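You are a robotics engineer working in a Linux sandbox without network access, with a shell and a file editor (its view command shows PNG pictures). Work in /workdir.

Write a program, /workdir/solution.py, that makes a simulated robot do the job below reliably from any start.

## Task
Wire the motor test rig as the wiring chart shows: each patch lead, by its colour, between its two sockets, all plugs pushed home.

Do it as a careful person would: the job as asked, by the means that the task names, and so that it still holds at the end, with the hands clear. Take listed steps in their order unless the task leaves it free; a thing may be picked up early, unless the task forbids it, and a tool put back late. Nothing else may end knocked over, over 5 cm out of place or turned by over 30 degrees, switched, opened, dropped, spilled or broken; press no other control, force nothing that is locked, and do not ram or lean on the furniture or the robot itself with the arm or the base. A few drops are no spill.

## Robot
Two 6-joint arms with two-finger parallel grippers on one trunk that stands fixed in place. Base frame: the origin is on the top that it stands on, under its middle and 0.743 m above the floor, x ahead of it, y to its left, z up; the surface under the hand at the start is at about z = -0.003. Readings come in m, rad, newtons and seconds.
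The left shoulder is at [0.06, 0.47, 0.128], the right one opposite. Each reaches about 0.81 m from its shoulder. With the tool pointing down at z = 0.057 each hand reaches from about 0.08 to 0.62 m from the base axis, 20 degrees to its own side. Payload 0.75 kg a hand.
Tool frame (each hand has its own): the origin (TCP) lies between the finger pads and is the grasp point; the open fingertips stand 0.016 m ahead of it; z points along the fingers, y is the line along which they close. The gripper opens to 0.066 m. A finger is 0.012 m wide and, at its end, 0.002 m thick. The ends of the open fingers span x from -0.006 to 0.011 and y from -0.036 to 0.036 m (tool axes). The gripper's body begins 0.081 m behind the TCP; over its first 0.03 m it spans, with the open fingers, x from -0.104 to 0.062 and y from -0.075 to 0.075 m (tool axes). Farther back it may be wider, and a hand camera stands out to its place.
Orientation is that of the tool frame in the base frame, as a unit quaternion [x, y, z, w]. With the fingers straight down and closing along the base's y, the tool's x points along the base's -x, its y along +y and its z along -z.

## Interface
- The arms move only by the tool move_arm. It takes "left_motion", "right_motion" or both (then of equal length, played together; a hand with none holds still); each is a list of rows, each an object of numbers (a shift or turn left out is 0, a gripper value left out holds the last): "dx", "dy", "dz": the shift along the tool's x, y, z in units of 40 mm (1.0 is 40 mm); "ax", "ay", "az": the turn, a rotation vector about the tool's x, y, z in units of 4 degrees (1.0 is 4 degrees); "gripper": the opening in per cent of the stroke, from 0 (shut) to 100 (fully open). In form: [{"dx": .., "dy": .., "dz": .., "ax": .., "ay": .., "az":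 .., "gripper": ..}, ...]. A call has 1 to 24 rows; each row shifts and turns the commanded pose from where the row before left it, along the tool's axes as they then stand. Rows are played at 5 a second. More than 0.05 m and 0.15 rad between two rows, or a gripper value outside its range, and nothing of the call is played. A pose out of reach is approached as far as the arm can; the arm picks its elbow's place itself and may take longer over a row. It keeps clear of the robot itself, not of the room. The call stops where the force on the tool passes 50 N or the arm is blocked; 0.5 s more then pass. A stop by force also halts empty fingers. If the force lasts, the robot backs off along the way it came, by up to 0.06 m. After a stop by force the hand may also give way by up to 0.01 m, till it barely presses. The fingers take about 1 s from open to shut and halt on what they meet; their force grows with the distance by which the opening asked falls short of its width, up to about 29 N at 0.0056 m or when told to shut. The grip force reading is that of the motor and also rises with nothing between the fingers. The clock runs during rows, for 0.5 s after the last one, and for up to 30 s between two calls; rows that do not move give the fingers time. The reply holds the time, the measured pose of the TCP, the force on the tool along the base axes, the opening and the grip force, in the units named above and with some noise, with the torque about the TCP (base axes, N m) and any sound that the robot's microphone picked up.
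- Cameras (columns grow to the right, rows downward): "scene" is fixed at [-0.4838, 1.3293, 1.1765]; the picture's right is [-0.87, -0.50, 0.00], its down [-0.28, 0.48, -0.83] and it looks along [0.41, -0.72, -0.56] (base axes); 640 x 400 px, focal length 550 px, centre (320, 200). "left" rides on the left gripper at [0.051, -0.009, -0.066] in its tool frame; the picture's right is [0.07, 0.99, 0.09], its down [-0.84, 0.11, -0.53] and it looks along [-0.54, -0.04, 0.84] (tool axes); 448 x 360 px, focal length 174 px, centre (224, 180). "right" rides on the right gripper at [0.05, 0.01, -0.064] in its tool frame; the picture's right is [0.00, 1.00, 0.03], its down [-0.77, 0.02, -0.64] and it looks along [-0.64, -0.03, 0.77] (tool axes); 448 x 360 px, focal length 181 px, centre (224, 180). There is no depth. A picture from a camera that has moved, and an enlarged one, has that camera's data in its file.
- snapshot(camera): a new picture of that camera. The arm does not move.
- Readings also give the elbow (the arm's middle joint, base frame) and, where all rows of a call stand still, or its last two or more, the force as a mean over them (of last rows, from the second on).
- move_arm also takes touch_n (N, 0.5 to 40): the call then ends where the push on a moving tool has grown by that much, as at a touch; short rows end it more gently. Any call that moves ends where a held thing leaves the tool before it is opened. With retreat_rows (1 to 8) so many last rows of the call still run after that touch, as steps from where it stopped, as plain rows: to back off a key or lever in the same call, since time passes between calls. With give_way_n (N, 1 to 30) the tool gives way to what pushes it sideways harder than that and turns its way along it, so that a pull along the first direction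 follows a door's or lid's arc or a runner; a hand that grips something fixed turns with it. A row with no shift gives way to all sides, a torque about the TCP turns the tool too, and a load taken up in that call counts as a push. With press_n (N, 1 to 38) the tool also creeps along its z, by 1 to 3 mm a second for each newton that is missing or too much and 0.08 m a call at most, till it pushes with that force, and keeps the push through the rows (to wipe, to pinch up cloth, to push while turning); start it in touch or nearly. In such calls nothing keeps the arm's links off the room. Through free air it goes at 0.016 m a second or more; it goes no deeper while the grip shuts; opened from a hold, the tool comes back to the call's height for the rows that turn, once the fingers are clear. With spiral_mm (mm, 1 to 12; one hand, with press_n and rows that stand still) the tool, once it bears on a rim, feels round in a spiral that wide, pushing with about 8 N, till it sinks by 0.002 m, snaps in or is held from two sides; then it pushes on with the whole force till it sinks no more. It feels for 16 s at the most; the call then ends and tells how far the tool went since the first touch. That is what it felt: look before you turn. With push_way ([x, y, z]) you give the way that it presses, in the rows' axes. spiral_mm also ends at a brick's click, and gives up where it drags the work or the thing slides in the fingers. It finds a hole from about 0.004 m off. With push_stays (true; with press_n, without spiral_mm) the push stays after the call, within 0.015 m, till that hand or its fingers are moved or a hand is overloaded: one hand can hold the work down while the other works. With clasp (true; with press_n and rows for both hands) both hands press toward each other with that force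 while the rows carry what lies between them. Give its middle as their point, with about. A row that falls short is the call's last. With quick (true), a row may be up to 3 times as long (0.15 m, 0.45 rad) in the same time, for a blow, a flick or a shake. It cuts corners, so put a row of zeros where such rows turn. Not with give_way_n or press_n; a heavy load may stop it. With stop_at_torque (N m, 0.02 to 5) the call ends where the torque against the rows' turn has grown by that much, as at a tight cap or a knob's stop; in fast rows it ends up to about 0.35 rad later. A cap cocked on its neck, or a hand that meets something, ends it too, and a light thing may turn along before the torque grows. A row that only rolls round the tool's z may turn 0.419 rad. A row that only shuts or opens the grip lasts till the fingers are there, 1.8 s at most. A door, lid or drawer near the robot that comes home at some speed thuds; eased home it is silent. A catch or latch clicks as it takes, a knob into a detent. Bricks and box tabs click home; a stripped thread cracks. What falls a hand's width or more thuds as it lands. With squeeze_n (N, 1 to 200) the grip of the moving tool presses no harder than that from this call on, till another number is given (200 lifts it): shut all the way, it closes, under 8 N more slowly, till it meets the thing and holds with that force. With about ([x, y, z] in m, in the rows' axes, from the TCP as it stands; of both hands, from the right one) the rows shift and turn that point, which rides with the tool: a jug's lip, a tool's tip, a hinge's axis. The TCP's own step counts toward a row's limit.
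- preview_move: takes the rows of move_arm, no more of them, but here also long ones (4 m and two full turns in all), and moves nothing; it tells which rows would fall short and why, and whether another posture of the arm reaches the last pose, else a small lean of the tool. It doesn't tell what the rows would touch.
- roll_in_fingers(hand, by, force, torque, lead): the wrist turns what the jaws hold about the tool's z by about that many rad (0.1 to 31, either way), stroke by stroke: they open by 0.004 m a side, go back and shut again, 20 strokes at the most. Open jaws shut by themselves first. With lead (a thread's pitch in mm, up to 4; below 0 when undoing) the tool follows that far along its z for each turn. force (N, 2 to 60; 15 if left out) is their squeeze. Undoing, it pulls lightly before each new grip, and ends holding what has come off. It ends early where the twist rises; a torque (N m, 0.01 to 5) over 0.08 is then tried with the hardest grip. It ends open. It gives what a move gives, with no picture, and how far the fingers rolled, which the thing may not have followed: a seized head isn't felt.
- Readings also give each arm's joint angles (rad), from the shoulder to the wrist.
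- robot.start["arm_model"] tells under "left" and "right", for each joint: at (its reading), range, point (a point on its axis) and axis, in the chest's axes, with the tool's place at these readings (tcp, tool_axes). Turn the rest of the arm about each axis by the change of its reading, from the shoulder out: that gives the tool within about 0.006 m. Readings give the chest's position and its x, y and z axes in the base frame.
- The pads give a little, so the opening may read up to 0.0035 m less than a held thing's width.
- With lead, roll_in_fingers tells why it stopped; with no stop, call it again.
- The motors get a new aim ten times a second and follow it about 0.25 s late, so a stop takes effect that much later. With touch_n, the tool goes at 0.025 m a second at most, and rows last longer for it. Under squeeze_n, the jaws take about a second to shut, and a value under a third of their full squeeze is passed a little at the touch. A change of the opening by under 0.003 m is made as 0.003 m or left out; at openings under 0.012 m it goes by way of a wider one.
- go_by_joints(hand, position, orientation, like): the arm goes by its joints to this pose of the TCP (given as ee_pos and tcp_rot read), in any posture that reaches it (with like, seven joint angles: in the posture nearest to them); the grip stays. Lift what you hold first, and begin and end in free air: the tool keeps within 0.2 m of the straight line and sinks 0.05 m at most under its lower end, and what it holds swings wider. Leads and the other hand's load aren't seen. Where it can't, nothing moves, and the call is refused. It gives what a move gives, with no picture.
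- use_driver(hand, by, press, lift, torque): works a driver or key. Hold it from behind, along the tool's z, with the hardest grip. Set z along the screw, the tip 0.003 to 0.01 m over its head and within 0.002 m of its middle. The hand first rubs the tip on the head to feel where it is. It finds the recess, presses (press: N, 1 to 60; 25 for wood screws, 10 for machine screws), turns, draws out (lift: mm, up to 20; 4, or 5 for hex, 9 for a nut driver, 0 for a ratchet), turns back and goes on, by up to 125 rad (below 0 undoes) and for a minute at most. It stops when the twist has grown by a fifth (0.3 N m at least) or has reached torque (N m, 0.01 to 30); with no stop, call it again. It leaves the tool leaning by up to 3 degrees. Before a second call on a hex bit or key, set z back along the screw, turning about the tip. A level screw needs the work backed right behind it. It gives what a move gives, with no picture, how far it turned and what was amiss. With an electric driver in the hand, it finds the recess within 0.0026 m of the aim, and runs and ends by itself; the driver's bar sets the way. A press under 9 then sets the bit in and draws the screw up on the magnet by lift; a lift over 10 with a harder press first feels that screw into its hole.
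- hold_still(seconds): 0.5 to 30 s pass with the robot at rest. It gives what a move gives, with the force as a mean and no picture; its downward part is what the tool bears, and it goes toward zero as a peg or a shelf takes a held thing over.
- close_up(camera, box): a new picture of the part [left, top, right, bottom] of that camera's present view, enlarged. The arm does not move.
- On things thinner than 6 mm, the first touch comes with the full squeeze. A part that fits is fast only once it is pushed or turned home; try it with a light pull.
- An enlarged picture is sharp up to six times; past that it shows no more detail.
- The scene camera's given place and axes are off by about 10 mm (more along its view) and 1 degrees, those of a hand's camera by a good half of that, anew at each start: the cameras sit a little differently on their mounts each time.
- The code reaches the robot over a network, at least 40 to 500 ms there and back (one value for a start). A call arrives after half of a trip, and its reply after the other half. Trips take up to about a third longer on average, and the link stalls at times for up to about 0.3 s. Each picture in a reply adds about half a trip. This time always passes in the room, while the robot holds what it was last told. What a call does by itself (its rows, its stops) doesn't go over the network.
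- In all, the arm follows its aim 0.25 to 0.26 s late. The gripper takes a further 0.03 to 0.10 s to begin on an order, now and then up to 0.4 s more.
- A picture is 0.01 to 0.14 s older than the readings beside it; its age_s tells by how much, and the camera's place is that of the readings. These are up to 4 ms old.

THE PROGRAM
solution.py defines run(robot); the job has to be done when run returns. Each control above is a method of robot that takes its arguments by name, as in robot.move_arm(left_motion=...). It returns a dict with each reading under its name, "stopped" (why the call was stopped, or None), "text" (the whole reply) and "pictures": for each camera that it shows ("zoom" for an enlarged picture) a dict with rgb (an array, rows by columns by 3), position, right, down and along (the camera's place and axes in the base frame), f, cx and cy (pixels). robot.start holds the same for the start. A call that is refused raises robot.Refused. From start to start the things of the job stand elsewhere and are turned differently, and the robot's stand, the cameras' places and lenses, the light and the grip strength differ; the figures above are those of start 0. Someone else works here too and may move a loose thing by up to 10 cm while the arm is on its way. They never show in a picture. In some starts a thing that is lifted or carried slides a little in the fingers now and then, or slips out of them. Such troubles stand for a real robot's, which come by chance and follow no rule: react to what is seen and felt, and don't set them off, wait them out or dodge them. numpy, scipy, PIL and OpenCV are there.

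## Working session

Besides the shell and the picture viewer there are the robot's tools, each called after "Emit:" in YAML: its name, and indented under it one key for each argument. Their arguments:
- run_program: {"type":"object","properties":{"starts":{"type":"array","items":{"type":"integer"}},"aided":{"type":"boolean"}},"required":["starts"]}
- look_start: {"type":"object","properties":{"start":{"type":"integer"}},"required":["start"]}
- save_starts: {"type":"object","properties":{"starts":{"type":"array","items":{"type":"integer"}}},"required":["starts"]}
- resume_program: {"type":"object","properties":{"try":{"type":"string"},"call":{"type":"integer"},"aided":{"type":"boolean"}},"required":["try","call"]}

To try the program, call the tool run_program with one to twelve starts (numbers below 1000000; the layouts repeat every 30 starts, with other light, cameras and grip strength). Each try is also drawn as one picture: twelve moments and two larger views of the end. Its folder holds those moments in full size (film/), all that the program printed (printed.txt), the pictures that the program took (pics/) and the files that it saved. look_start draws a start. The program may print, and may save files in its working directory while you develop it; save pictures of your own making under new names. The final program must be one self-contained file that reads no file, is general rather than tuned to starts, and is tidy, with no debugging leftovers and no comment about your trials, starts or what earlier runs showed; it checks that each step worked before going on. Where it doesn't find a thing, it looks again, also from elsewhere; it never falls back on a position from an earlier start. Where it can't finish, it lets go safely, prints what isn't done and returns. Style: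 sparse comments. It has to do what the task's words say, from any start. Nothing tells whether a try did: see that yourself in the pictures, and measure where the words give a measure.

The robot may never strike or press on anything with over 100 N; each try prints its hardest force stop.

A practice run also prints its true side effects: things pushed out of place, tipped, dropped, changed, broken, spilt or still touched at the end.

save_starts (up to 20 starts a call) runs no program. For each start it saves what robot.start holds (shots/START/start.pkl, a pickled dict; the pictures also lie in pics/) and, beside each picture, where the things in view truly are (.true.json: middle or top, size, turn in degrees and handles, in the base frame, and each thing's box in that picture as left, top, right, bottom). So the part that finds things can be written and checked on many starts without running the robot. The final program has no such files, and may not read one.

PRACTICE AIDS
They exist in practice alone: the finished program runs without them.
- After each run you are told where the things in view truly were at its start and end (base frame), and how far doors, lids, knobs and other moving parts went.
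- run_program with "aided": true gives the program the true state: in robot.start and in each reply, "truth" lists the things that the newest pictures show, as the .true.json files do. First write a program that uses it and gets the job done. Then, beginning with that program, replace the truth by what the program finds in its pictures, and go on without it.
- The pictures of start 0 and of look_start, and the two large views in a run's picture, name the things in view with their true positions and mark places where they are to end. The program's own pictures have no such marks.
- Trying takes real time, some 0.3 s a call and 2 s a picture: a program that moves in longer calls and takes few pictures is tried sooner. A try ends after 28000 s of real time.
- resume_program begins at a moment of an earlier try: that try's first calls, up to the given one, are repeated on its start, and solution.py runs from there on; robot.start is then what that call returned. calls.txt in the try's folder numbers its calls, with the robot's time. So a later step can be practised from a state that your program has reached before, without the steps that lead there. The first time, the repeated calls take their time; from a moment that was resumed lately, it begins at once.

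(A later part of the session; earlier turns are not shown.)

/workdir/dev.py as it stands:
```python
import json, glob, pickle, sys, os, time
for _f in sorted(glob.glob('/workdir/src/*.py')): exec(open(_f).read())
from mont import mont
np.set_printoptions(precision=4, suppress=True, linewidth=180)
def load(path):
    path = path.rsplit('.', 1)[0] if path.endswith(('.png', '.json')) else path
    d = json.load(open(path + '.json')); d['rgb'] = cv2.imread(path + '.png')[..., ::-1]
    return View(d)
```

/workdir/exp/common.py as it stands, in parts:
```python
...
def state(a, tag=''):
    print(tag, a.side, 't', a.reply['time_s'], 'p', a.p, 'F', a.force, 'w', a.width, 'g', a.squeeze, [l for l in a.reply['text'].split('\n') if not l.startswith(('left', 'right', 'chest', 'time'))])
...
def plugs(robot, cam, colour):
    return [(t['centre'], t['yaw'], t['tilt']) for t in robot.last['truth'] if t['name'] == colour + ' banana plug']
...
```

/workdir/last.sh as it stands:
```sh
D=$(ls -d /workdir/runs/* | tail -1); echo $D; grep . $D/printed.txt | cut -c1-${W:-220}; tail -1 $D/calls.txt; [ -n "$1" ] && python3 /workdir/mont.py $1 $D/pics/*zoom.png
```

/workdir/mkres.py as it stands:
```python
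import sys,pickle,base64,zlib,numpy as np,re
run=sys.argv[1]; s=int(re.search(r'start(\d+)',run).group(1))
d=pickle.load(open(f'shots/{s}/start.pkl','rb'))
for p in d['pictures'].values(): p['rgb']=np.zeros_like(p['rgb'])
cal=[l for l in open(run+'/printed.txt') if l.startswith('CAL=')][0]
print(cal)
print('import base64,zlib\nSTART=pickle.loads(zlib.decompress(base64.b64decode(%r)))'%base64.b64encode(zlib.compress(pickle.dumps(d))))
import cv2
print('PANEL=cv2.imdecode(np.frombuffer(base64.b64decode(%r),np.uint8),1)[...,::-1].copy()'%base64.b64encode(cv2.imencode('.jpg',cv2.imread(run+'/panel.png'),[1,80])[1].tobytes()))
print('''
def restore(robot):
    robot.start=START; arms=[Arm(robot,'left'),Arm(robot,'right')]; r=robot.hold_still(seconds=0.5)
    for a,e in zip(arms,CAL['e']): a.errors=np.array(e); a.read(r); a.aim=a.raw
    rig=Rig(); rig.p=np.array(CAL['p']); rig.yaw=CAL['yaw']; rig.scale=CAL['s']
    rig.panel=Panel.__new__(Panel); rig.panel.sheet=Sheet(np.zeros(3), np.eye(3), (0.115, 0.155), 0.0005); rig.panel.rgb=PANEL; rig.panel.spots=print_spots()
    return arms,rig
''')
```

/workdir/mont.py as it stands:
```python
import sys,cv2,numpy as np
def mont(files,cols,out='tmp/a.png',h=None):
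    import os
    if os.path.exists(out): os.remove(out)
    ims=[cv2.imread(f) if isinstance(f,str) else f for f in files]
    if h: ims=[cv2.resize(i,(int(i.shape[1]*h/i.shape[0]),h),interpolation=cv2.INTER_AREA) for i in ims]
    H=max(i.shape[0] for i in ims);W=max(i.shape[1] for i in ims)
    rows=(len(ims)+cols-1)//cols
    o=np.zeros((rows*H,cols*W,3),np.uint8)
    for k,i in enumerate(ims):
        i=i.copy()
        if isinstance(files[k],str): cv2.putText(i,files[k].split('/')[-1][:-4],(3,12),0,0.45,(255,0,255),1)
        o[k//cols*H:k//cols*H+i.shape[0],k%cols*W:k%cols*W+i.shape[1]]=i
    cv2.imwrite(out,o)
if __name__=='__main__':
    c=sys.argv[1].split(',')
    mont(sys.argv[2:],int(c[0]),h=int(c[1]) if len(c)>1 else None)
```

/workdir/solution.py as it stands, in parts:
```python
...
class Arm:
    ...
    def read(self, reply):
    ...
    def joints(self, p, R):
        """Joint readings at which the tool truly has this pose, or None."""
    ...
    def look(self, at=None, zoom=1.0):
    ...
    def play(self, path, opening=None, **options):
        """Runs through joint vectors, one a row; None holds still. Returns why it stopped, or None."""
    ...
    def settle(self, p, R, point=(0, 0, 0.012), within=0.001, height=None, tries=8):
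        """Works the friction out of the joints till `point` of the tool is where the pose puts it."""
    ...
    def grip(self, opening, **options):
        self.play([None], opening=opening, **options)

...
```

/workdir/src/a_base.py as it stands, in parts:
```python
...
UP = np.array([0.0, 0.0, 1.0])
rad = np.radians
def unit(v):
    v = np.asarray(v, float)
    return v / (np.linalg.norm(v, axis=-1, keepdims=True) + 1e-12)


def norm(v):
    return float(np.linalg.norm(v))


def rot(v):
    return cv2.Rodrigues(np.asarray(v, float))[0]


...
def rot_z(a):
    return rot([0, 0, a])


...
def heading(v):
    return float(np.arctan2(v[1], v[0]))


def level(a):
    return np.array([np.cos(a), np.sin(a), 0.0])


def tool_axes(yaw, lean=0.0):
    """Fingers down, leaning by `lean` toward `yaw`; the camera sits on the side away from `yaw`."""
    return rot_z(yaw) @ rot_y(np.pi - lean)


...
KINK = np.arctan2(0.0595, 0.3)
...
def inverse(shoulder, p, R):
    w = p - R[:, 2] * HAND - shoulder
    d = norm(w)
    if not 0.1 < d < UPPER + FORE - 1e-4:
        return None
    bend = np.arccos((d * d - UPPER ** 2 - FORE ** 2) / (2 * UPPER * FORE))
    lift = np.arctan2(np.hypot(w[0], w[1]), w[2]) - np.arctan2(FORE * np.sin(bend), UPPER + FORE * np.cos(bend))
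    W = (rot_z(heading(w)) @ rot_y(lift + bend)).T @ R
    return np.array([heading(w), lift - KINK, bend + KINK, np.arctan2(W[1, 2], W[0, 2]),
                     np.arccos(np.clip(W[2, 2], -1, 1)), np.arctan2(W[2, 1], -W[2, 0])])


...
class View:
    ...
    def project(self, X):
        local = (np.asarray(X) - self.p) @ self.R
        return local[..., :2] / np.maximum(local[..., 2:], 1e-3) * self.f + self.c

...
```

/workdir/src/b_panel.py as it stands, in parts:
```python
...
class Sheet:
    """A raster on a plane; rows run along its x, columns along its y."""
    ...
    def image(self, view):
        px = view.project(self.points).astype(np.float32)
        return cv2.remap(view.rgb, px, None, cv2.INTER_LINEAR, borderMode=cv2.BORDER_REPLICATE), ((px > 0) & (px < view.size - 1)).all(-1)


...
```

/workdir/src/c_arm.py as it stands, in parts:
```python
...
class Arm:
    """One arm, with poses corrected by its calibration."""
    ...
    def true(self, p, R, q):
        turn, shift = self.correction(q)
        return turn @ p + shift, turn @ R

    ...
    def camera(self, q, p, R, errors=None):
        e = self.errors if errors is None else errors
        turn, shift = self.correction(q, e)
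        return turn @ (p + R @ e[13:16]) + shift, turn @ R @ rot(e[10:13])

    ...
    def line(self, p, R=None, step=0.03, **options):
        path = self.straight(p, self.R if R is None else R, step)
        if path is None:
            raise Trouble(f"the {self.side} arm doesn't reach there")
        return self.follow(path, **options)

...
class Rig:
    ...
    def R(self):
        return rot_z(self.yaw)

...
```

View /workdir/tmp/a.png

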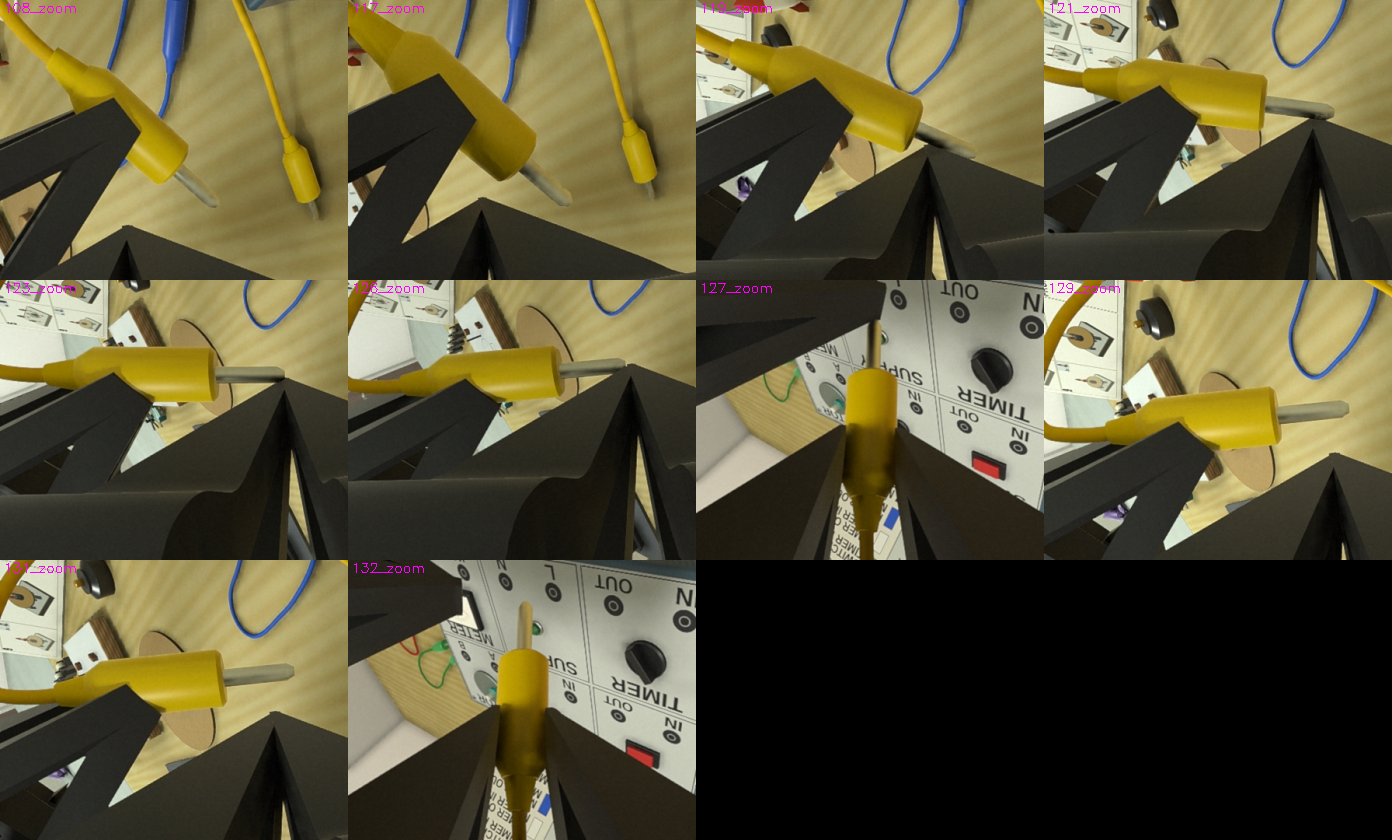

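```bash
cd /workdir && cat >> dev.py <<'EOF'
class FakeRobot:
    Refused = RuntimeError
    def __init__(self, s): self.start = pickle.load(open(f'/workdir/shots/{s}/start.pkl', 'rb'))
def cal_arms(run):
    import re
    rb = FakeRobot(int(re.search(r'start(\d+)', run).group(1))); arms = [Arm(rb, 'left'), Arm(rb, 'right')]
    C = eval([l for l in open(run + '/printed.txt') if l.startswith('CAL=')][0][4:])
    for a, e in zip(arms, C['e']): a.errors = np.array(e)
    rig = Rig(); rig.p = np.array(C['p']); rig.yaw = C['yaw']; rig.scale = C['s']
    return arms, rig
def cal_load(path, a):
    v = load(path); R = v.R @ a.mount[1].T; p = v.p - R @ a.mount[0]; q = inverse(a.shoulder, p, R)
    v.arm, v.raw = a, (q, v.p, v.R); v.hand = (*a.true(p, R, q), 0.012); v.p, v.R = a.camera(*v.raw)
    return v
EOF
cat > tmp/p.py <<'EOF'
from dev import *
(A,B),rig=cal_arms('runs/011_start11')
print(A.errors[10:16],B.errors[10:16])
ims=[]
v=cal_load('runs/011_start11/pics/084_zoom',A)
s=rig.scale
sh=Sheet([0.173,0.047,rig.table+.006],rot_z(rad(-110-90))*s,(0.012,0.04),0.0001)
im=sh.image(v)[0][...,::-1].copy()
for k in range(0,800,10): cv2.line(im,(k,0),(k,12 if k%50==0 else 5),(0,0,255))
ims.append(im)
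hsv=cv2.cvtColor(im,cv2.COLOR_BGR2HSV); m=hsv[...,1]>190
print([(k,int(m[20:220,k].sum())) for k in range(90,560,10)])
# finger side view
v=cal_load('runs/012_start11/pics/131_zoom',B); p=np.array([0.2318, 0.0375, 0.1918]); R=np.array([[-0.9263,  0.2491,  0.2828],[-0.0082,  0.7369, -0.6759],[-0.3768, -0.6284, -0.6805]])
sg=np.sign((v.p-p)@R[:,1])
sh=Sheet(p+sg*R[:,1]*.007,R[:,[0,2,1]],(0.022,0.04),0.0001); im=sh.image(v)[0][...,::-1].copy()
for k in range(0,800,50):
    for j in range(20,440,50): cv2.circle(im,(k,j),2 if (k,j)==(400,220) else 1,(0,0,255),-1)
cv2.imwrite('tmp/a.png',np.vstack([ims[0],im]))
EOF
./py tmp/p.py
```

```text
[-0.0064 -0.0042 -0.0044 -0.0015 -0.0005 -0.0067] [0.0004 0.0013 0.0034 0.0043 0.0077 0.0086]
[(90, 39), (100, 39), (110, 39), (120, 39), (130, 49), (140, 56), (150, 60), (160, 65), (170, 69), (180, 73), (190, 75), (200, 79), (210, 87), (220, 95), (230, 112), (240, 122), (250, 131), (260, 131), (270, 133), (280, 133), (290, 135), (300, 136), (310, 139), (320, 136), (330, 135), (340, 135), (350, 138), (360, 139), (370, 135), (380, 134), (390, 134), (400, 134), (410, 135), (420, 135), (430, 134), (440, 134), (450, 131), (460, 134), (470, 133), (480, 134), (490, 131), (500, 133), (510, 131), (520, 133), (530, 127), (540, 68), (550, 13)]
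```

View /workdir/tmp/a.png

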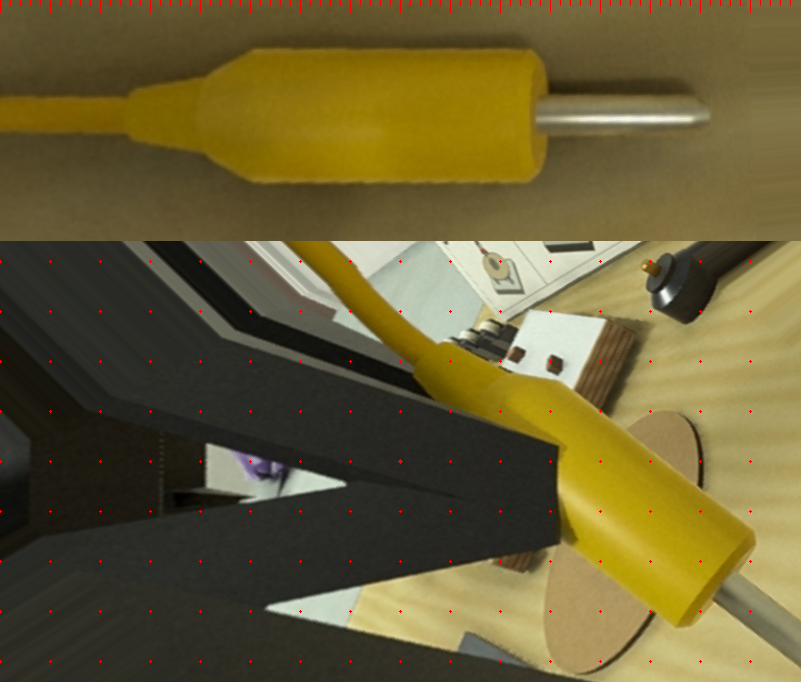

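```bash
cd /workdir && cat > src/d_plug.py <<'EOF'


COLOURS = ("red", "yellow", "green", "white", "blue", "black")
# A plug at scale 1, measured along its axis from the barrel's face.
PIN, PIN_R, BARREL, BARREL_R, TAIL = 0.017, 0.002, 0.028, 0.0065, 0.040


def ramp(x, low, high):
    return np.clip((x - low) / (high - low), 0, 1)


def likeness(rgb, colour):
    """How much each pixel looks like the plastic of that colour, 0 to 1."""
    r, g, b = np.moveaxis(rgb.astype(np.float32), -1, 0)
    top, low = np.maximum(np.maximum(r, g), b) + 8, np.minimum(np.minimum(r, g), b) + 8
    if colour == "red":
        return ramp((r - np.maximum(g, b)) / top, 0.33, 0.55)
    if colour == "yellow":
        return ramp((r - b) / top, 0.5, 0.8) * ramp(g / top, 0.42, 0.55)
    if colour == "green":
        return ramp((g - r) / top, 0.15, 0.4) * ramp((g - b) / top, 0.03, 0.2)
    if colour == "blue":
        return ramp((b - np.maximum(r, g)) / top, 0.15, 0.33)
    if colour == "white":
        return ramp(low / top, 0.55, 0.9) * ramp(low, 60, 220)
    return ramp(top, 120, 55) * ramp(top - low, 40, 20)


class Plug:
    def __init__(self, face, way, scale, score=0.0):
        self.face, self.way, self.scale, self.score = np.asarray(face, float), unit(way), scale, score

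    def at(self, t):
        return self.face + t * self.scale * self.way

    def moved(self, p, R):
        return Plug(p + R @ self.face, R @ self.way, self.scale, self.score)

    def seen_from(self, p, R):
        return self.moved(-R.T @ p, R.T)


def outline():
    """Points on a plug's outline: place and outward step (along, sideways, round the rim), and part."""
    rows = []
    for side in (-1, 1):
        rows += [(t, side * BARREL_R, 0, 0, side, 0) for t in np.linspace(-0.027, -0.002, 12)]
        rows += [(t, side * r, 0, 0, side, 1) for t, r in ((-0.0295, 0.0056), (-0.0315, 0.0045), (-0.0345, 0.0034), (-0.038, 0.0028))]
        rows += [(-0.0002, side * y, np.sqrt(0.006 ** 2 - y * y), 1, 0, 2) for y in (0.0028, 0.0034, 0.004, 0.0046, 0.0052)]
        rows += [(t, side * PIN_R, 0, 0, side, 3) for t in np.linspace(0.005, 0.0145, 7)]
        rows += [(0.016, side * 0.0015, 0, 0.5, side * 0.85, 4), (PIN, side * 0.0004, 0.0008, 1, 0, 4)]
    return np.array(rows)


OUTLINE = outline()


def sample(image, px):
    flat = px.reshape(len(px), -1, 2).astype(np.float32)
    return cv2.remap(image, flat, None, cv2.INTER_LINEAR, borderMode=cv2.BORDER_REPLICATE).reshape(px.shape[:-1] + image.shape[2:])


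class Evidence:
    """One picture, prepared for judging where a plug of one colour is."""

    def __init__(self, view, colour, scale):
        self.view, self.scale = view, scale
        self.layers = np.dstack([np.sqrt(view.rgb.astype(np.float32) + 6), likeness(view.rgb, colour)]).astype(np.float32)
        self.blurred = {}

    def marks(self, faces, ways, gap):
        view = self.view
        sight = unit(faces - view.p)
        side = unit(np.cross(ways, sight))
        ahead, rim = np.cross(sight, side), np.cross(ways, side)
        rim *= np.sign(np.sum(rim * ahead, 1, keepdims=True))
        points = faces[:, None] + self.scale * OUTLINE[:, :3] @ np.stack([ways, side, rim], 1)
        metal = OUTLINE[:, 5] >= 3
        step = np.where(metal, min(gap, 0.0012), gap)[:, None] * OUTLINE[:, 3:5] @ np.stack([ahead, side], 1)
        if gap not in self.blurred:
            blur = 0.55 * gap * view.f / norm(faces[0] - view.p)
            self.blurred[gap] = cv2.GaussianBlur(self.layers, (0, 0), max(blur, 0.5))
        px = view.project(points - step)
        inner, outer = sample(self.blurred[gap], px), sample(self.blurred[gap], view.project(points + step))
        jump = np.linalg.norm(inner[..., :3] - outer[..., :3], axis=-1)
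        edge = jump / (jump + 2.0)
        plastic = 0.7 * edge * (0.3 + 0.7 * inner[..., 3]) + 0.5 * (inner[..., 3] - outer[..., 3])
        return np.where(metal, edge, plastic) * ((px > 0) & (px < view.size - 1)).all(-1)


def fit_plug(views, colour, guess, shifts, turns, rounds=(0.002, 0.002, 0.001, 0.001, 0.001, 0.0005, 0.0005, 0.0005, 0.0005)):
    """Searches the plug's pose round a guess; `shifts` and `turns` are the vectors by which it may be off."""
    evidence = [Evidence(view, colour, guess.scale) for view in views]
    shifts, swings = np.array(shifts), np.cross(turns, guess.way)
    n, arm = len(shifts), 0.008 * guess.scale
    mean, cov = np.zeros(n + len(swings)), np.eye(n + len(swings))
    rng = np.random.default_rng(0)
    best = mean
    for k, gap in enumerate(rounds):
        x = np.vstack([mean, best, rng.multivariate_normal(mean, cov, 1500 if k == 0 else 400)])
        ways = unit(guess.way + x[:, n:] @ swings)
        faces = guess.at(-0.008) + x[:, :n] @ shifts + arm * ways
        scores = np.mean([e.marks(faces, ways, gap).mean(1) for e in evidence], 0)
        order = np.argsort(0.002 * np.sum(x * x, 1) - scores)[:25]
        best, mean, cov = x[order[0]], x[order[:12]].mean(0), 1.2 * np.cov(x[order].T) + 0.05 * cov
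    plug = Plug(faces[order[:6]].mean(0), ways[order[:6]].mean(0), guess.scale, scores[order[0]])
    plug.marks = np.array([e.marks(plug.face[None], plug.way[None], 0.001)[0] for e in evidence])
    return plug
EOF
cat >> exp/common.py <<'EOF'
NPIC=[0]
def draw(view, plugs, name=None):
    im = view.rgb[..., ::-1].copy()
    for plug in plugs:
        sight = unit(plug.face - view.p); side = unit(np.cross(plug.way, sight)); rim = np.cross(plug.way, side); rim *= np.sign(rim @ np.cross(sight, side))
        for x in view.project(plug.face + plug.scale * OUTLINE[:, :3] @ np.stack([plug.way, side, rim])):
            if np.abs(x).max() < 5000: cv2.circle(im, tuple(int(k) for k in np.round(x * 4)), 4, (255, 0, 255), -1, shift=2)
    if name: NPIC[0] += 1; cv2.imwrite('d%03d_%s.png' % (NPIC[0], name), im)
    return im
EOF
python3 - <<'EOF'
s=open('/workdir/src/a_base.py').read()
s=s.replace("""    return np.array([heading(w), lift - KINK, bend + KINK, np.arctan2(W[1, 2], W[0, 2]),
                     np.arccos(np.clip(W[2, 2], -1, 1)), np.arctan2(W[2, 1], -W[2, 0])])""","""    down = 1.0 if W[0, 2] >= 0 else -1.0
    return np.array([heading(w), lift - KINK, bend + KINK, np.arctan2(down * W[1, 2], down * W[0, 2]),
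                     down * np.arccos(np.clip(W[2, 2], -1, 1)), np.arctan2(down * W[2, 1], -down * W[2, 0])])""")
open('/workdir/src/a_base.py','w').write(s)
EOF
cat > exp/e8.py <<'EOF'
def frame(z, x):
    z = unit(z); x = unit(x - z * (x @ z)); return np.c_[x, np.cross(z, x), z]
def main(robot):
    (A, B), rig = restore(robot); s = rig.scale
    pl = Plug([0.173, 0.047, rig.table + BARREL_R * s], level(rad(-110)), s); pl.face = pl.at(0.0115)
    A.line(A.p + UP * 0.025); v = A.look(pl.face, 2)
    t = time.time(); pl = fit_plug([v], 'yellow', pl, np.diag([.003, .003, .001]), [UP * .1, np.cross(UP, pl.way) * .02]); draw(v, [pl], 'table'); print(pl.at(-.0115), pl.way, pl.score, time.time() - t)
    R = frame(-UP, pl.way); pad = np.array([0.003, 0, 0.0105])
    p = pl.at(0.009) - R @ pad
    A.line(p + UP * 0.015, R, opening=0.024); A.settle(p + UP * 0.015, R, height=0.003); A.line(p + UP * 0.001, R, step=0.004); print(A.settle(p, R)); state(A, 'down')
    A.grip(0, squeeze_n=200); state(A, 'shut')
    A.line(A.p + UP * 0.1, step=0.01); state(A, 'lift')
    held = pl.seen_from(p, R)
    G = np.array([0.25, 0.0, 0.15])
    zA = tool_axes(heading(G - A.shoulder), rad(48))[:, 2]; zB = tool_axes(heading(G - B.shoulder), rad(85))[:, 2]
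    n = unit(np.cross(zA, zB)); d = rot(n * rad(90)) @ zA
    RA = frame(zA, d); pA = G - RA @ held.face
    print(np.degrees(A.joints(pA, RA)))
    A.line(pA, RA); A.play([None])
    v1 = A.look(G, 2); pl = fit_plug([v1], 'yellow', held.moved(A.p, A.R), A.R.T * [[.002], [.0005], [.002]], [A.R[:, 1] * .15, A.R[:, 2] * .02]); draw(v1, [pl], 'held')
    print(pl.at(-.0115), pl.way, pl.score, plugs(robot, '', 'yellow'))
    def take(pl):
        up = unit(A.R[:, 2] - pl.way * (pl.way @ A.R[:, 2])); b = rad(25)
        RB = frame(pl.way * np.cos(b) - up * np.sin(b), up)
        return pl.at(-0.013) - RB @ [0.004, 0, 0.016], RB
    pB, RB = take(pl); print(np.degrees(B.joints(pB, RB)))
    B.line(pB - RB[:, 2] * 0.04, RB, opening=0.03); state(B); print(np.degrees(B.q)); B.play([None])
    v2 = B.look(pl.face, 2.5); v1 = A.look(G, 2)
    pl = fit_plug([v1, v2], 'yellow', pl, np.eye(3) * .002, [A.R[:, 1] * .1, A.R[:, 2] * .05]); draw(v1, [pl], 'A'); draw(v2, [pl], 'B'); print(pl.at(-.0115), pl.way, pl.score, plugs(robot, '', 'yellow'))
    pB, RB = take(pl)
    B.line(pB, RB, step=0.008); state(B); print(pB, B.settle(pB, RB)); state(B); draw(A.look(G, 2), [pl], 'A'); draw(B.look(G, 2.5), [pl], 'B'); print('call', robot.n)
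    B.grip(0); state(B); A.grip(0.03); A.line(A.p - A.R[:, 2] * 0.04)
    v2 = B.look(pl.face, 2.5); v1 = A.look(G, 2)
    pl = fit_plug([v1, v2], 'yellow', pl, np.eye(3) * .002, [A.R[:, 1] * .1, A.R[:, 2] * .05]); draw(v1, [pl], 'A'); draw(v2, [pl], 'B'); print(pl.at(-.0115), pl.way, pl.score, plugs(robot, '', 'yellow'))
    h = pl.seen_from(B.p, B.R); print(repr(h.face), repr(h.way))
EOF
(cat src/*.py exp/common.py exp/e8.py; python3 mkres.py runs/011_start11) > solution.py
```

```text
(no output)
```

Emit:
resume_program:
  try: "runs/011_start11"
  call: 79
  aided: true

```text
start 11: the program ran to its end; ended at 136 s after 23 calls; force stops 0; side effects: rig yellow lead b is still touched; picture: runs/013_start11/film.png
truly, at the start (base frame, m): red patch lead middle [0.469, -0.402, -0.001]; red banana plug middle [0.416, -0.371, 0.001], turned 25.0 degrees; red banana plug middle [0.373, -0.335, 0.002], turned 54.0 degrees; yellow patch lead middle [0.189, 0.143, -0.003]; yellow banana plug middle [0.136, 0.06, 0.0], turned -22.0 degrees; yellow banana plug middle [0.173, 0.047, 0.0], turned -20.0 degrees; green patch lead middle [0.533, -0.371, -0.003]; green banana plug middle [0.467, -0.315, 0.0], turned 30.0 degrees; green banana plug middle [0.472, -0.286, 0.0], turned 43.0 degrees; white patch lead middle [0.438, 0.248, -0.003]; white banana plug middle [0.452, 0.188, 0.0], turned 25.0 degrees; white banana plug middle [0.405, 0.155, 0.0], turned -5.0 degrees; blue patch lead middle [0.289, 0.183, -0.003]; blue banana plug middle [0.308, 0.101, 0.0], turned 50.0 degrees; blue banana plug middle [0.357, 0.099, 0.0], turned 30.0 degrees; black patch lead middle [0.18, -0.291, -0.003]
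truly, at the end (base frame, m): red patch lead middle [0.469, -0.402, -0.001]; red banana plug middle [0.416, -0.371, 0.001], turned 25.0 degrees; red banana plug middle [0.373, -0.335, 0.002], turned 54.0 degrees; yellow patch lead middle [0.222, -0.063, 0.089]; yellow banana plug middle [0.205, 0.031, 0.004], turned 33.0 degrees; yellow banana plug middle [0.246, -0.003, 0.154], turned 125.0 degrees; green patch lead middle [0.533, -0.371, -0.003]; green banana plug middle [0.467, -0.315, 0.0], turned 30.0 degrees; green banana plug middle [0.472, -0.286, 0.0], turned 43.0 degrees; white patch lead middle [0.438, 0.248, -0.003]; white banana plug middle [0.452, 0.188, 0.0], turned 25.0 degrees; white banana plug middle [0.405, 0.155, 0.0], turned -5.0 degrees; blue patch lead middle [0.289, 0.183, -0.003]; black patch lead middle [0.18, -0.291, -0.003]; black banana plug middle [0.104, -0.226, 0.0], turned 25.0 degrees; black banana plug middle [0.202, -0.177, 0.0], turned -1.0 degrees
```

```bash
cd /workdir && sh last.sh; D=$(ls -d runs/* | tail -1); python3 mont.py 4,280 $D/d0*.png
```

```text
/workdir/runs/013_start11
[0.1726 0.0444 0.0014] [-0.3364 -0.9417 -0.0052] 0.6430572 0.06894373893737793
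True
down left t 116.6 p [0.1667 0.028  0.0116] F [  3.2 -12.2  -2.6] w 0.0239 g 0.1 []
shut left t 118.0 p [0.1667 0.0291 0.0116] F [ 1.6 -5.9 -0.5] w 0.0023 g 32.7 []
lift left t 120.9 p [0.1686 0.032  0.108 ] F [-0.2 -0.2 -4.9] w 0.0023 g 33.3 []
[-67.4061   3.9865 112.2337  -1.7458  16.3056  56.6106]
[ 0.2393 -0.0074  0.16  ] [ 0.4123  0.896  -0.1647] 0.393167 [([0.205, 0.031, 0.004], 33.0, 73), ([0.247, -0.003, 0.154], 125.0, 63)]
[ 61.3256  19.1198 134.193  -18.8894 -76.3969 -30.1543]
 right t 134.4 p [ 0.2531 -0.1229  0.1892] F [-0.7  0.3  5. ] w 0.0301 g 0.0 []
[  61.994   -16.3866  145.4167 -175.497    22.5745  142.38  ]
[ 0.2438 -0.0064  0.1569] [0.2844 0.9584 0.0233] 0.36053228 [([0.205, 0.031, 0.004], 33.0, 73), ([0.246, -0.003, 0.154], 125.0, 63)]
Traceback (most recent call last):
  File "solution.py", line 351, in play
    self.read(self.robot.move_arm(**{self.side + "_motion": rows}, **options))
              ~~~~~~~~~~~~~~~~~~~^^^^^^^^^^^^^^^^^^^^^^^^^^^^^^^^^^^^^^^^^^^^
  File "solution.py", line 636, in f
    self.n += 1; self.last = getattr(self.r, name)(**kw); return self.last
                             ~~~~~~~~~~~~~~~~~~~~~^^^^^^
Refused: row 1 steps farther than a row can; nothing moved
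During handling of the above exception, another exception occurred:
Traceback (most recent call last):
  File "solution.py", line 639, in run
    try: main(Spy(robot))
         ~~~~^^^^^^^^^^^^
  File "solution.py", line 681, in main
    B.line(pB, RB, step=0.008); state(B); print(pB, B.settle(pB, RB)); state(B); draw(A.look(G, 2), [pl], 'A'); draw(B.look(G, 2.5), [pl], 'B'); print('call', robot.n)
    ~~~~~~^^^^^^^^^^^^^^^^^^^^
  File "solution.py", line 401, in line
    return self.follow(path, **options)
           ~~~~~~~~~~~^^^^^^^^^^^^^^^^^
  File "solution.py", line 375, in follow
    return self.play(rows, **options)
           ~~~~~~~~~^^^^^^^^^^^^^^^^^
  File "solution.py", line 354, in play
    raise Trouble(f"a move was refused: {refusal}")
<run_path>.Trouble: a move was refused: row 1 steps farther than a row can; nothing moved
101 135.9 s close_up
```

View /workdir/tmp/a.png

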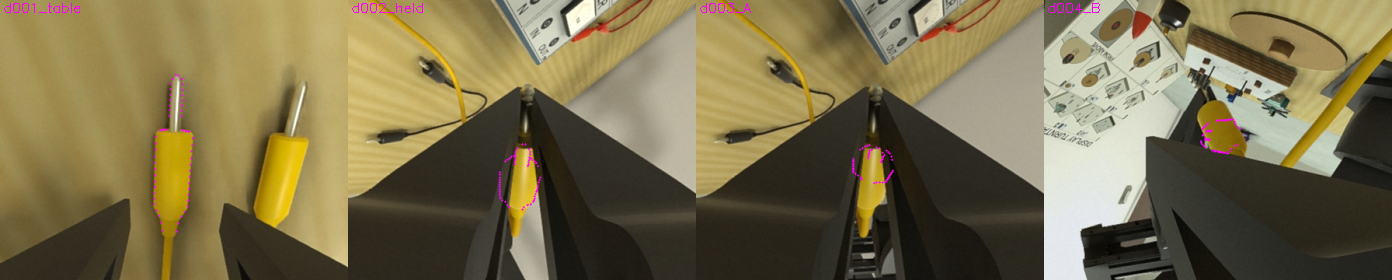

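```bash
cd /workdir && ls && wc -l src/*.py exp/*.py && cat src/a_base.py src/b_panel.py
```

```text
dev.py
exp
last.sh
mkres.py
mont.py
pics
py
runs
shots
solution.py
src
start0
tmp
  105 src/a_base.py
  148 src/b_panel.py
  231 src/c_arm.py
  108 src/d_plug.py
   58 exp/common.py
   26 exp/e1.py
   20 exp/e2.py
   23 exp/e3.py
   28 exp/e4.py
   18 exp/e5.py
   28 exp/e6.py
   24 exp/e7.py
   35 exp/e8.py
   58 exp/simple_arm.py
    7 exp/tail.py
  917 total
import numpy as np
import cv2
from scipy import ndimage
from scipy.optimize import least_squares
from scipy.spatial.transform import Rotation

UP = np.array([0.0, 0.0, 1.0])
rad = np.radians


def unit(v):
    v = np.asarray(v, float)
    return v / (np.linalg.norm(v, axis=-1, keepdims=True) + 1e-12)


def norm(v):
    return float(np.linalg.norm(v))


def rot(v):
    return cv2.Rodrigues(np.asarray(v, float))[0]


def rotvec(R):
    return Rotation.from_matrix(R).as_rotvec()


def rot_y(a):
    return rot([0, a, 0])


def rot_z(a):
    return rot([0, 0, a])


def wrap(a):
    return (a + np.pi) % (2 * np.pi) - np.pi


def heading(v):
    return float(np.arctan2(v[1], v[0]))


def level(a):
    return np.array([np.cos(a), np.sin(a), 0.0])


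def tool_axes(yaw, lean=0.0):
    """Fingers down, leaning by `lean` toward `yaw`; the camera sits on the side away from `yaw`."""
    return rot_z(yaw) @ rot_y(np.pi - lean)


UPPER = np.hypot(0.0595, 0.3)
KINK = np.arctan2(0.0595, 0.3)
FORE, HAND = 0.3, 0.1998
Q_LOW = np.array([-3.05, -1.81, 0.035, -3.05, -1.83, -3.05])
Q_HIGH = np.array([3.05, 1.22, 3.10, 3.05, 2.199, 3.05])


def forward(shoulder, q):
    turn = rot_z(q[0])
    elbow = shoulder + turn @ rot_y(q[1] + KINK) @ (UP * UPPER)
    fore = turn @ rot_y(q[1] + q[2])
    R = fore @ rot_z(q[3]) @ rot_y(q[4]) @ rot_z(q[5])
    return elbow + fore[:, 2] * FORE + R[:, 2] * HAND, R


def inverse(shoulder, p, R):
    w = p - R[:, 2] * HAND - shoulder
    d = norm(w)
    if not 0.1 < d < UPPER + FORE - 1e-4:
        return None
    bend = np.arccos((d * d - UPPER ** 2 - FORE ** 2) / (2 * UPPER * FORE))
    lift = np.arctan2(np.hypot(w[0], w[1]), w[2]) - np.arctan2(FORE * np.sin(bend), UPPER + FORE * np.cos(bend))
    W = (rot_z(heading(w)) @ rot_y(lift + bend)).T @ R
    down = 1.0 if W[0, 2] >= 0 else -1.0
    return np.array([heading(w), lift - KINK, bend + KINK, np.arctan2(down * W[1, 2], down * W[0, 2]),
                     down * np.arccos(np.clip(W[2, 2], -1, 1)), np.arctan2(down * W[2, 1], -down * W[2, 0])])


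def jacobian(shoulder, q):
    p, R = forward(shoulder, q)
    moved = [forward(shoulder, q + e) for e in np.eye(6) * 1e-5]
    return np.array([np.r_[p1 - p, rotvec(R1 @ R.T)] for p1, R1 in moved]).T / 1e-5


class View:
    def __init__(self, picture):
        self.rgb = np.ascontiguousarray(picture["rgb"], np.uint8)
        u, _, vt = np.linalg.svd(np.array([picture[k] for k in ("right", "down", "along")], float).T)
        self.R, self.p = u @ vt, np.array(picture["position"], float)
        self.f, self.c = float(picture["f"]), np.array([picture["cx"], picture["cy"]], float) - 0.5
        self.size = np.array(self.rgb.shape[1::-1])

    def project(self, X):
        local = (np.asarray(X) - self.p) @ self.R
        return local[..., :2] / np.maximum(local[..., 2:], 1e-3) * self.f + self.c

    def rays(self, px):
        xy = (np.asarray(px, float) - self.c) / self.f
        return unit(np.concatenate([xy, np.ones_like(xy[..., :1])], -1) @ self.R.T)

    def at_height(self, px, z):
        d = self.rays(px)
        return self.p + d * ((z - self.p[2]) / d[..., 2:])


# Panel frame: x toward its back, y to its left, z up. Sockets: back row, then front row, from the left.
SOCKETS = np.array([[x - 0.025, y + dy, 0.0] for x in (0.0475, -0.0475)
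                    for y in (0.09, 0.0, -0.09) for dy in (0.022, -0.022)])


def grey(rgb):
    return cv2.cvtColor(rgb, cv2.COLOR_RGB2GRAY).astype(np.float32)


def peaks(score, least, apart):
    top = (score == ndimage.maximum_filter(score, apart)) & (score > least)
    top[[0, -1]] = top[:, [0, -1]] = False
    return np.array([sharpen(score, y, x) for y, x in np.argwhere(top)]).reshape(-1, 2)


def sharpen(score, y, x):
    def vertex(a, b, c):
        return 0.5 * (a - c) / min(a - 2 * b + c, -1e-9)
    return np.array([y + vertex(*score[y - 1:y + 2, x]), x + vertex(*score[y, x - 1:x + 2])])


class Sheet:
    """A raster on a plane; rows run along its x, columns along its y."""

    def __init__(self, origin, axes, half, step):
        self.origin, self.axes, self.step = np.asarray(origin, float), np.asarray(axes, float), step
        self.mid = np.round(np.array(half) / step)
        self.points = self.world(np.moveaxis(np.indices((2 * self.mid + 1).astype(int)), 0, -1))

    def world(self, cell):
        return self.origin + (np.asarray(cell) - self.mid) * self.step @ self.axes[:, :2].T

    def cell(self, X):
        return (np.asarray(X) - self.origin) @ np.linalg.pinv(self.axes[:, :2]).T / self.step + self.mid

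    def image(self, view):
        px = view.project(self.points).astype(np.float32)
        return cv2.remap(view.rgb, px, None, cv2.INTER_LINEAR, borderMode=cv2.BORDER_REPLICATE), ((px > 0) & (px < view.size - 1)).all(-1)


def socket_grids(dots, low, high):
    """All ways to pick two rows of six from `dots` whose length is between low and high."""
    share = (SOCKETS[0, 1] - SOCKETS[:6, 1]) / (2 * SOCKETS[0, 1])
    rows = []
    for a in dots:
        for b in dots:
            length = norm(b - a)
            if not low < length < high or a[1] - b[1] < 0.75 * length:
                continue
            way = (b - a) / length
            along, across = (dots - a) @ way / length, (dots - a) @ [-way[1], way[0]] / length
            miss = np.hypot((along - share[:, None]) / 0.06, across / 0.012)
            if miss.min(1).max() < 1:
                rows.append(dots[miss.argmin(1)])
    grids = []
    for back in rows:
        for front in rows:
            if 0.28 < (back - front)[:, 0].mean() / norm(back[0] - back[5]) < 0.55:
                grid = np.vstack([back, front])
                H = cv2.findHomography(grid, SOCKETS[:, :2])[0]
                A = np.linalg.lstsq(np.c_[SOCKETS[:, :2], np.ones(12)], grid, rcond=None)[0][:2]
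                if H is not None and np.linalg.cond(A) < 1.3:
                    grids.append((np.abs(cv2.perspectiveTransform(grid[None], H)[0] - SOCKETS[:, :2]).max(), grid))
    return [grid for miss, grid in sorted(grids, key=lambda g: g[0]) if miss < 0.002]


def find_sockets(view, centre):
    sheet = Sheet(centre, np.eye(3), (0.24, 0.32), 0.001)
    shade = grey(sheet.image(view)[0])
    r = np.hypot(*np.mgrid[-10:11, -10:11])
    disc = np.clip(r - 6.2, 0, 1).astype(np.float32)
    score = cv2.matchTemplate(shade, disc, cv2.TM_CCOEFF_NORMED)
    score[cv2.matchTemplate(shade, disc - disc.mean(), cv2.TM_CCORR) < 30 * disc.size * disc.var()] = 0
    grids = socket_grids(peaks(score, 0.68, 9) + 10, 170, 290)
    return view.project(sheet.world(grids[0])) if grids else None


def solve_pose(view, model, px, R, p, stiff=0.0):
    """Pose of `model` that projects it onto px, starting from R, p."""
    def miss(x):
        return np.r_[(view.project(model @ (rot(x[:3]) @ R).T + p + x[3:]) - px).ravel(), stiff * x[:3]]
    fit = least_squares(miss, np.zeros(6), loss="soft_l1", f_scale=0.5, x_scale=[1, 1, 1, 0.1, 0.1, 0.1])
    return rot(fit.x[:3]) @ R, p + fit.x[3:], np.hypot(*fit.fun[:-3].reshape(-1, 2).T)


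def print_spots():
    spots = [(x + dx, y + dy, 0) for x in (0.0475, -0.0475) for y in (0.09, 0, -0.09)
             for dx, dy in [(0.038, k) for k in (-0.024, -0.012, 0, 0.012, 0.024)]
             + [(k, j) for k in (-0.025, -0.039) for j in (-0.022, 0.022)]]
    corners = [(x, y, 0) for x in (0.088, 0, -0.088) for y in (0.045, -0.045)] + [(0, 0.128, 0), (0, -0.128, 0)]
    return np.array(spots + corners)


class Panel:
    """The rig's top as it was first seen, to be recognised in later pictures."""

    def __init__(self, views, R, p):
        self.sheet = Sheet(np.zeros(3), np.eye(3), (0.115, 0.155), 0.0005)
        seen = Sheet(p, R, (0.115, 0.155), 0.0005)
        self.rgb = seen.image(views[0])[0]
        for view in views[1:]:
            rgb, inside = seen.image(view)
            gain = self.rgb[inside].mean(0) / rgb[inside].mean(0)
            self.rgb[inside] = np.clip(rgb[inside] * gain, 0, 255)
        self.spots = print_spots()

    def matches(self, view, R, p, step, half, reach):
        sheet = Sheet(p, R, (0.115 + reach, 0.155 + reach), step)
        rgb, inside = sheet.image(view)
        shade = cv2.GaussianBlur(grey(rgb), (0, 0), 0.8)
        model = Sheet(np.zeros(3), np.eye(3), (0.115 + reach, 0.155 + reach), step)
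        blur = np.hypot(0.8 * step, 0.4 * norm(view.p - p) / view.f) / self.sheet.step
        known = cv2.remap(cv2.GaussianBlur(grey(self.rgb), (0, 0), blur),
                          self.sheet.cell(model.points)[..., ::-1].astype(np.float32), None, cv2.INTER_LINEAR)
        h, w = int(half / step), int(reach / step)
        found = []
        for spot in self.spots:
            y, x = np.round(model.cell(spot)).astype(int)
            score = cv2.matchTemplate(shade[y - h - w:y + h + w + 1, x - h - w:x + h + w + 1],
                                      known[y - h:y + h + 1, x - h:x + h + 1], cv2.TM_CCOEFF_NORMED)
            j, i = np.unravel_index(score.argmax(), score.shape)
            y1, x1 = y + j - w, x + i - w
            if score[j, i] > (0.6 if reach > 0.005 else 0.8) and 0 < j < 2 * w and 0 < i < 2 * w \
                    and inside[y1 - h:y1 + h, x1 - h:x1 + h].mean() > 0.9:
                found.append(np.r_[model.world([y, x]), sheet.world(sharpen(score, j, i) + [y - w, x - w])])
        found = np.reshape(found, (-1, 6))
        return found[:, :3], found[:, 3:]

    def locate(self, view, R, p, reach=0.04):
        """Panel points and the pixels that show them, and the pose that they give; None if it isn't seen."""
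        model, seen = self.matches(view, R, p, 0.001, 0.012, reach)
        if len(model) < 4:
            return None
        flat = ((seen - p) @ R)[:, :2]
        agree = cv2.estimateAffinePartial2D(model[:, :2] * 1000, flat * 1000, ransacReprojThreshold=4)[1].ravel() > 0
        if agree.sum() < 4:
            return None
        R, p, _ = solve_pose(view, model[agree], view.project(seen[agree]), R, p, stiff=10)
        for reach in (0.005, 0.002):
            model, seen = self.matches(view, R, p, 0.0005, 0.007, reach)
            if len(model) < 6:
                return None
            px = view.project(seen)
            R, p, miss = solve_pose(view, model, px, R, p, stiff=2)
        good = miss < max(0.7, view.f / 400)
        return (model[good], px[good], R, p) if good.sum() >= 6 else None
```

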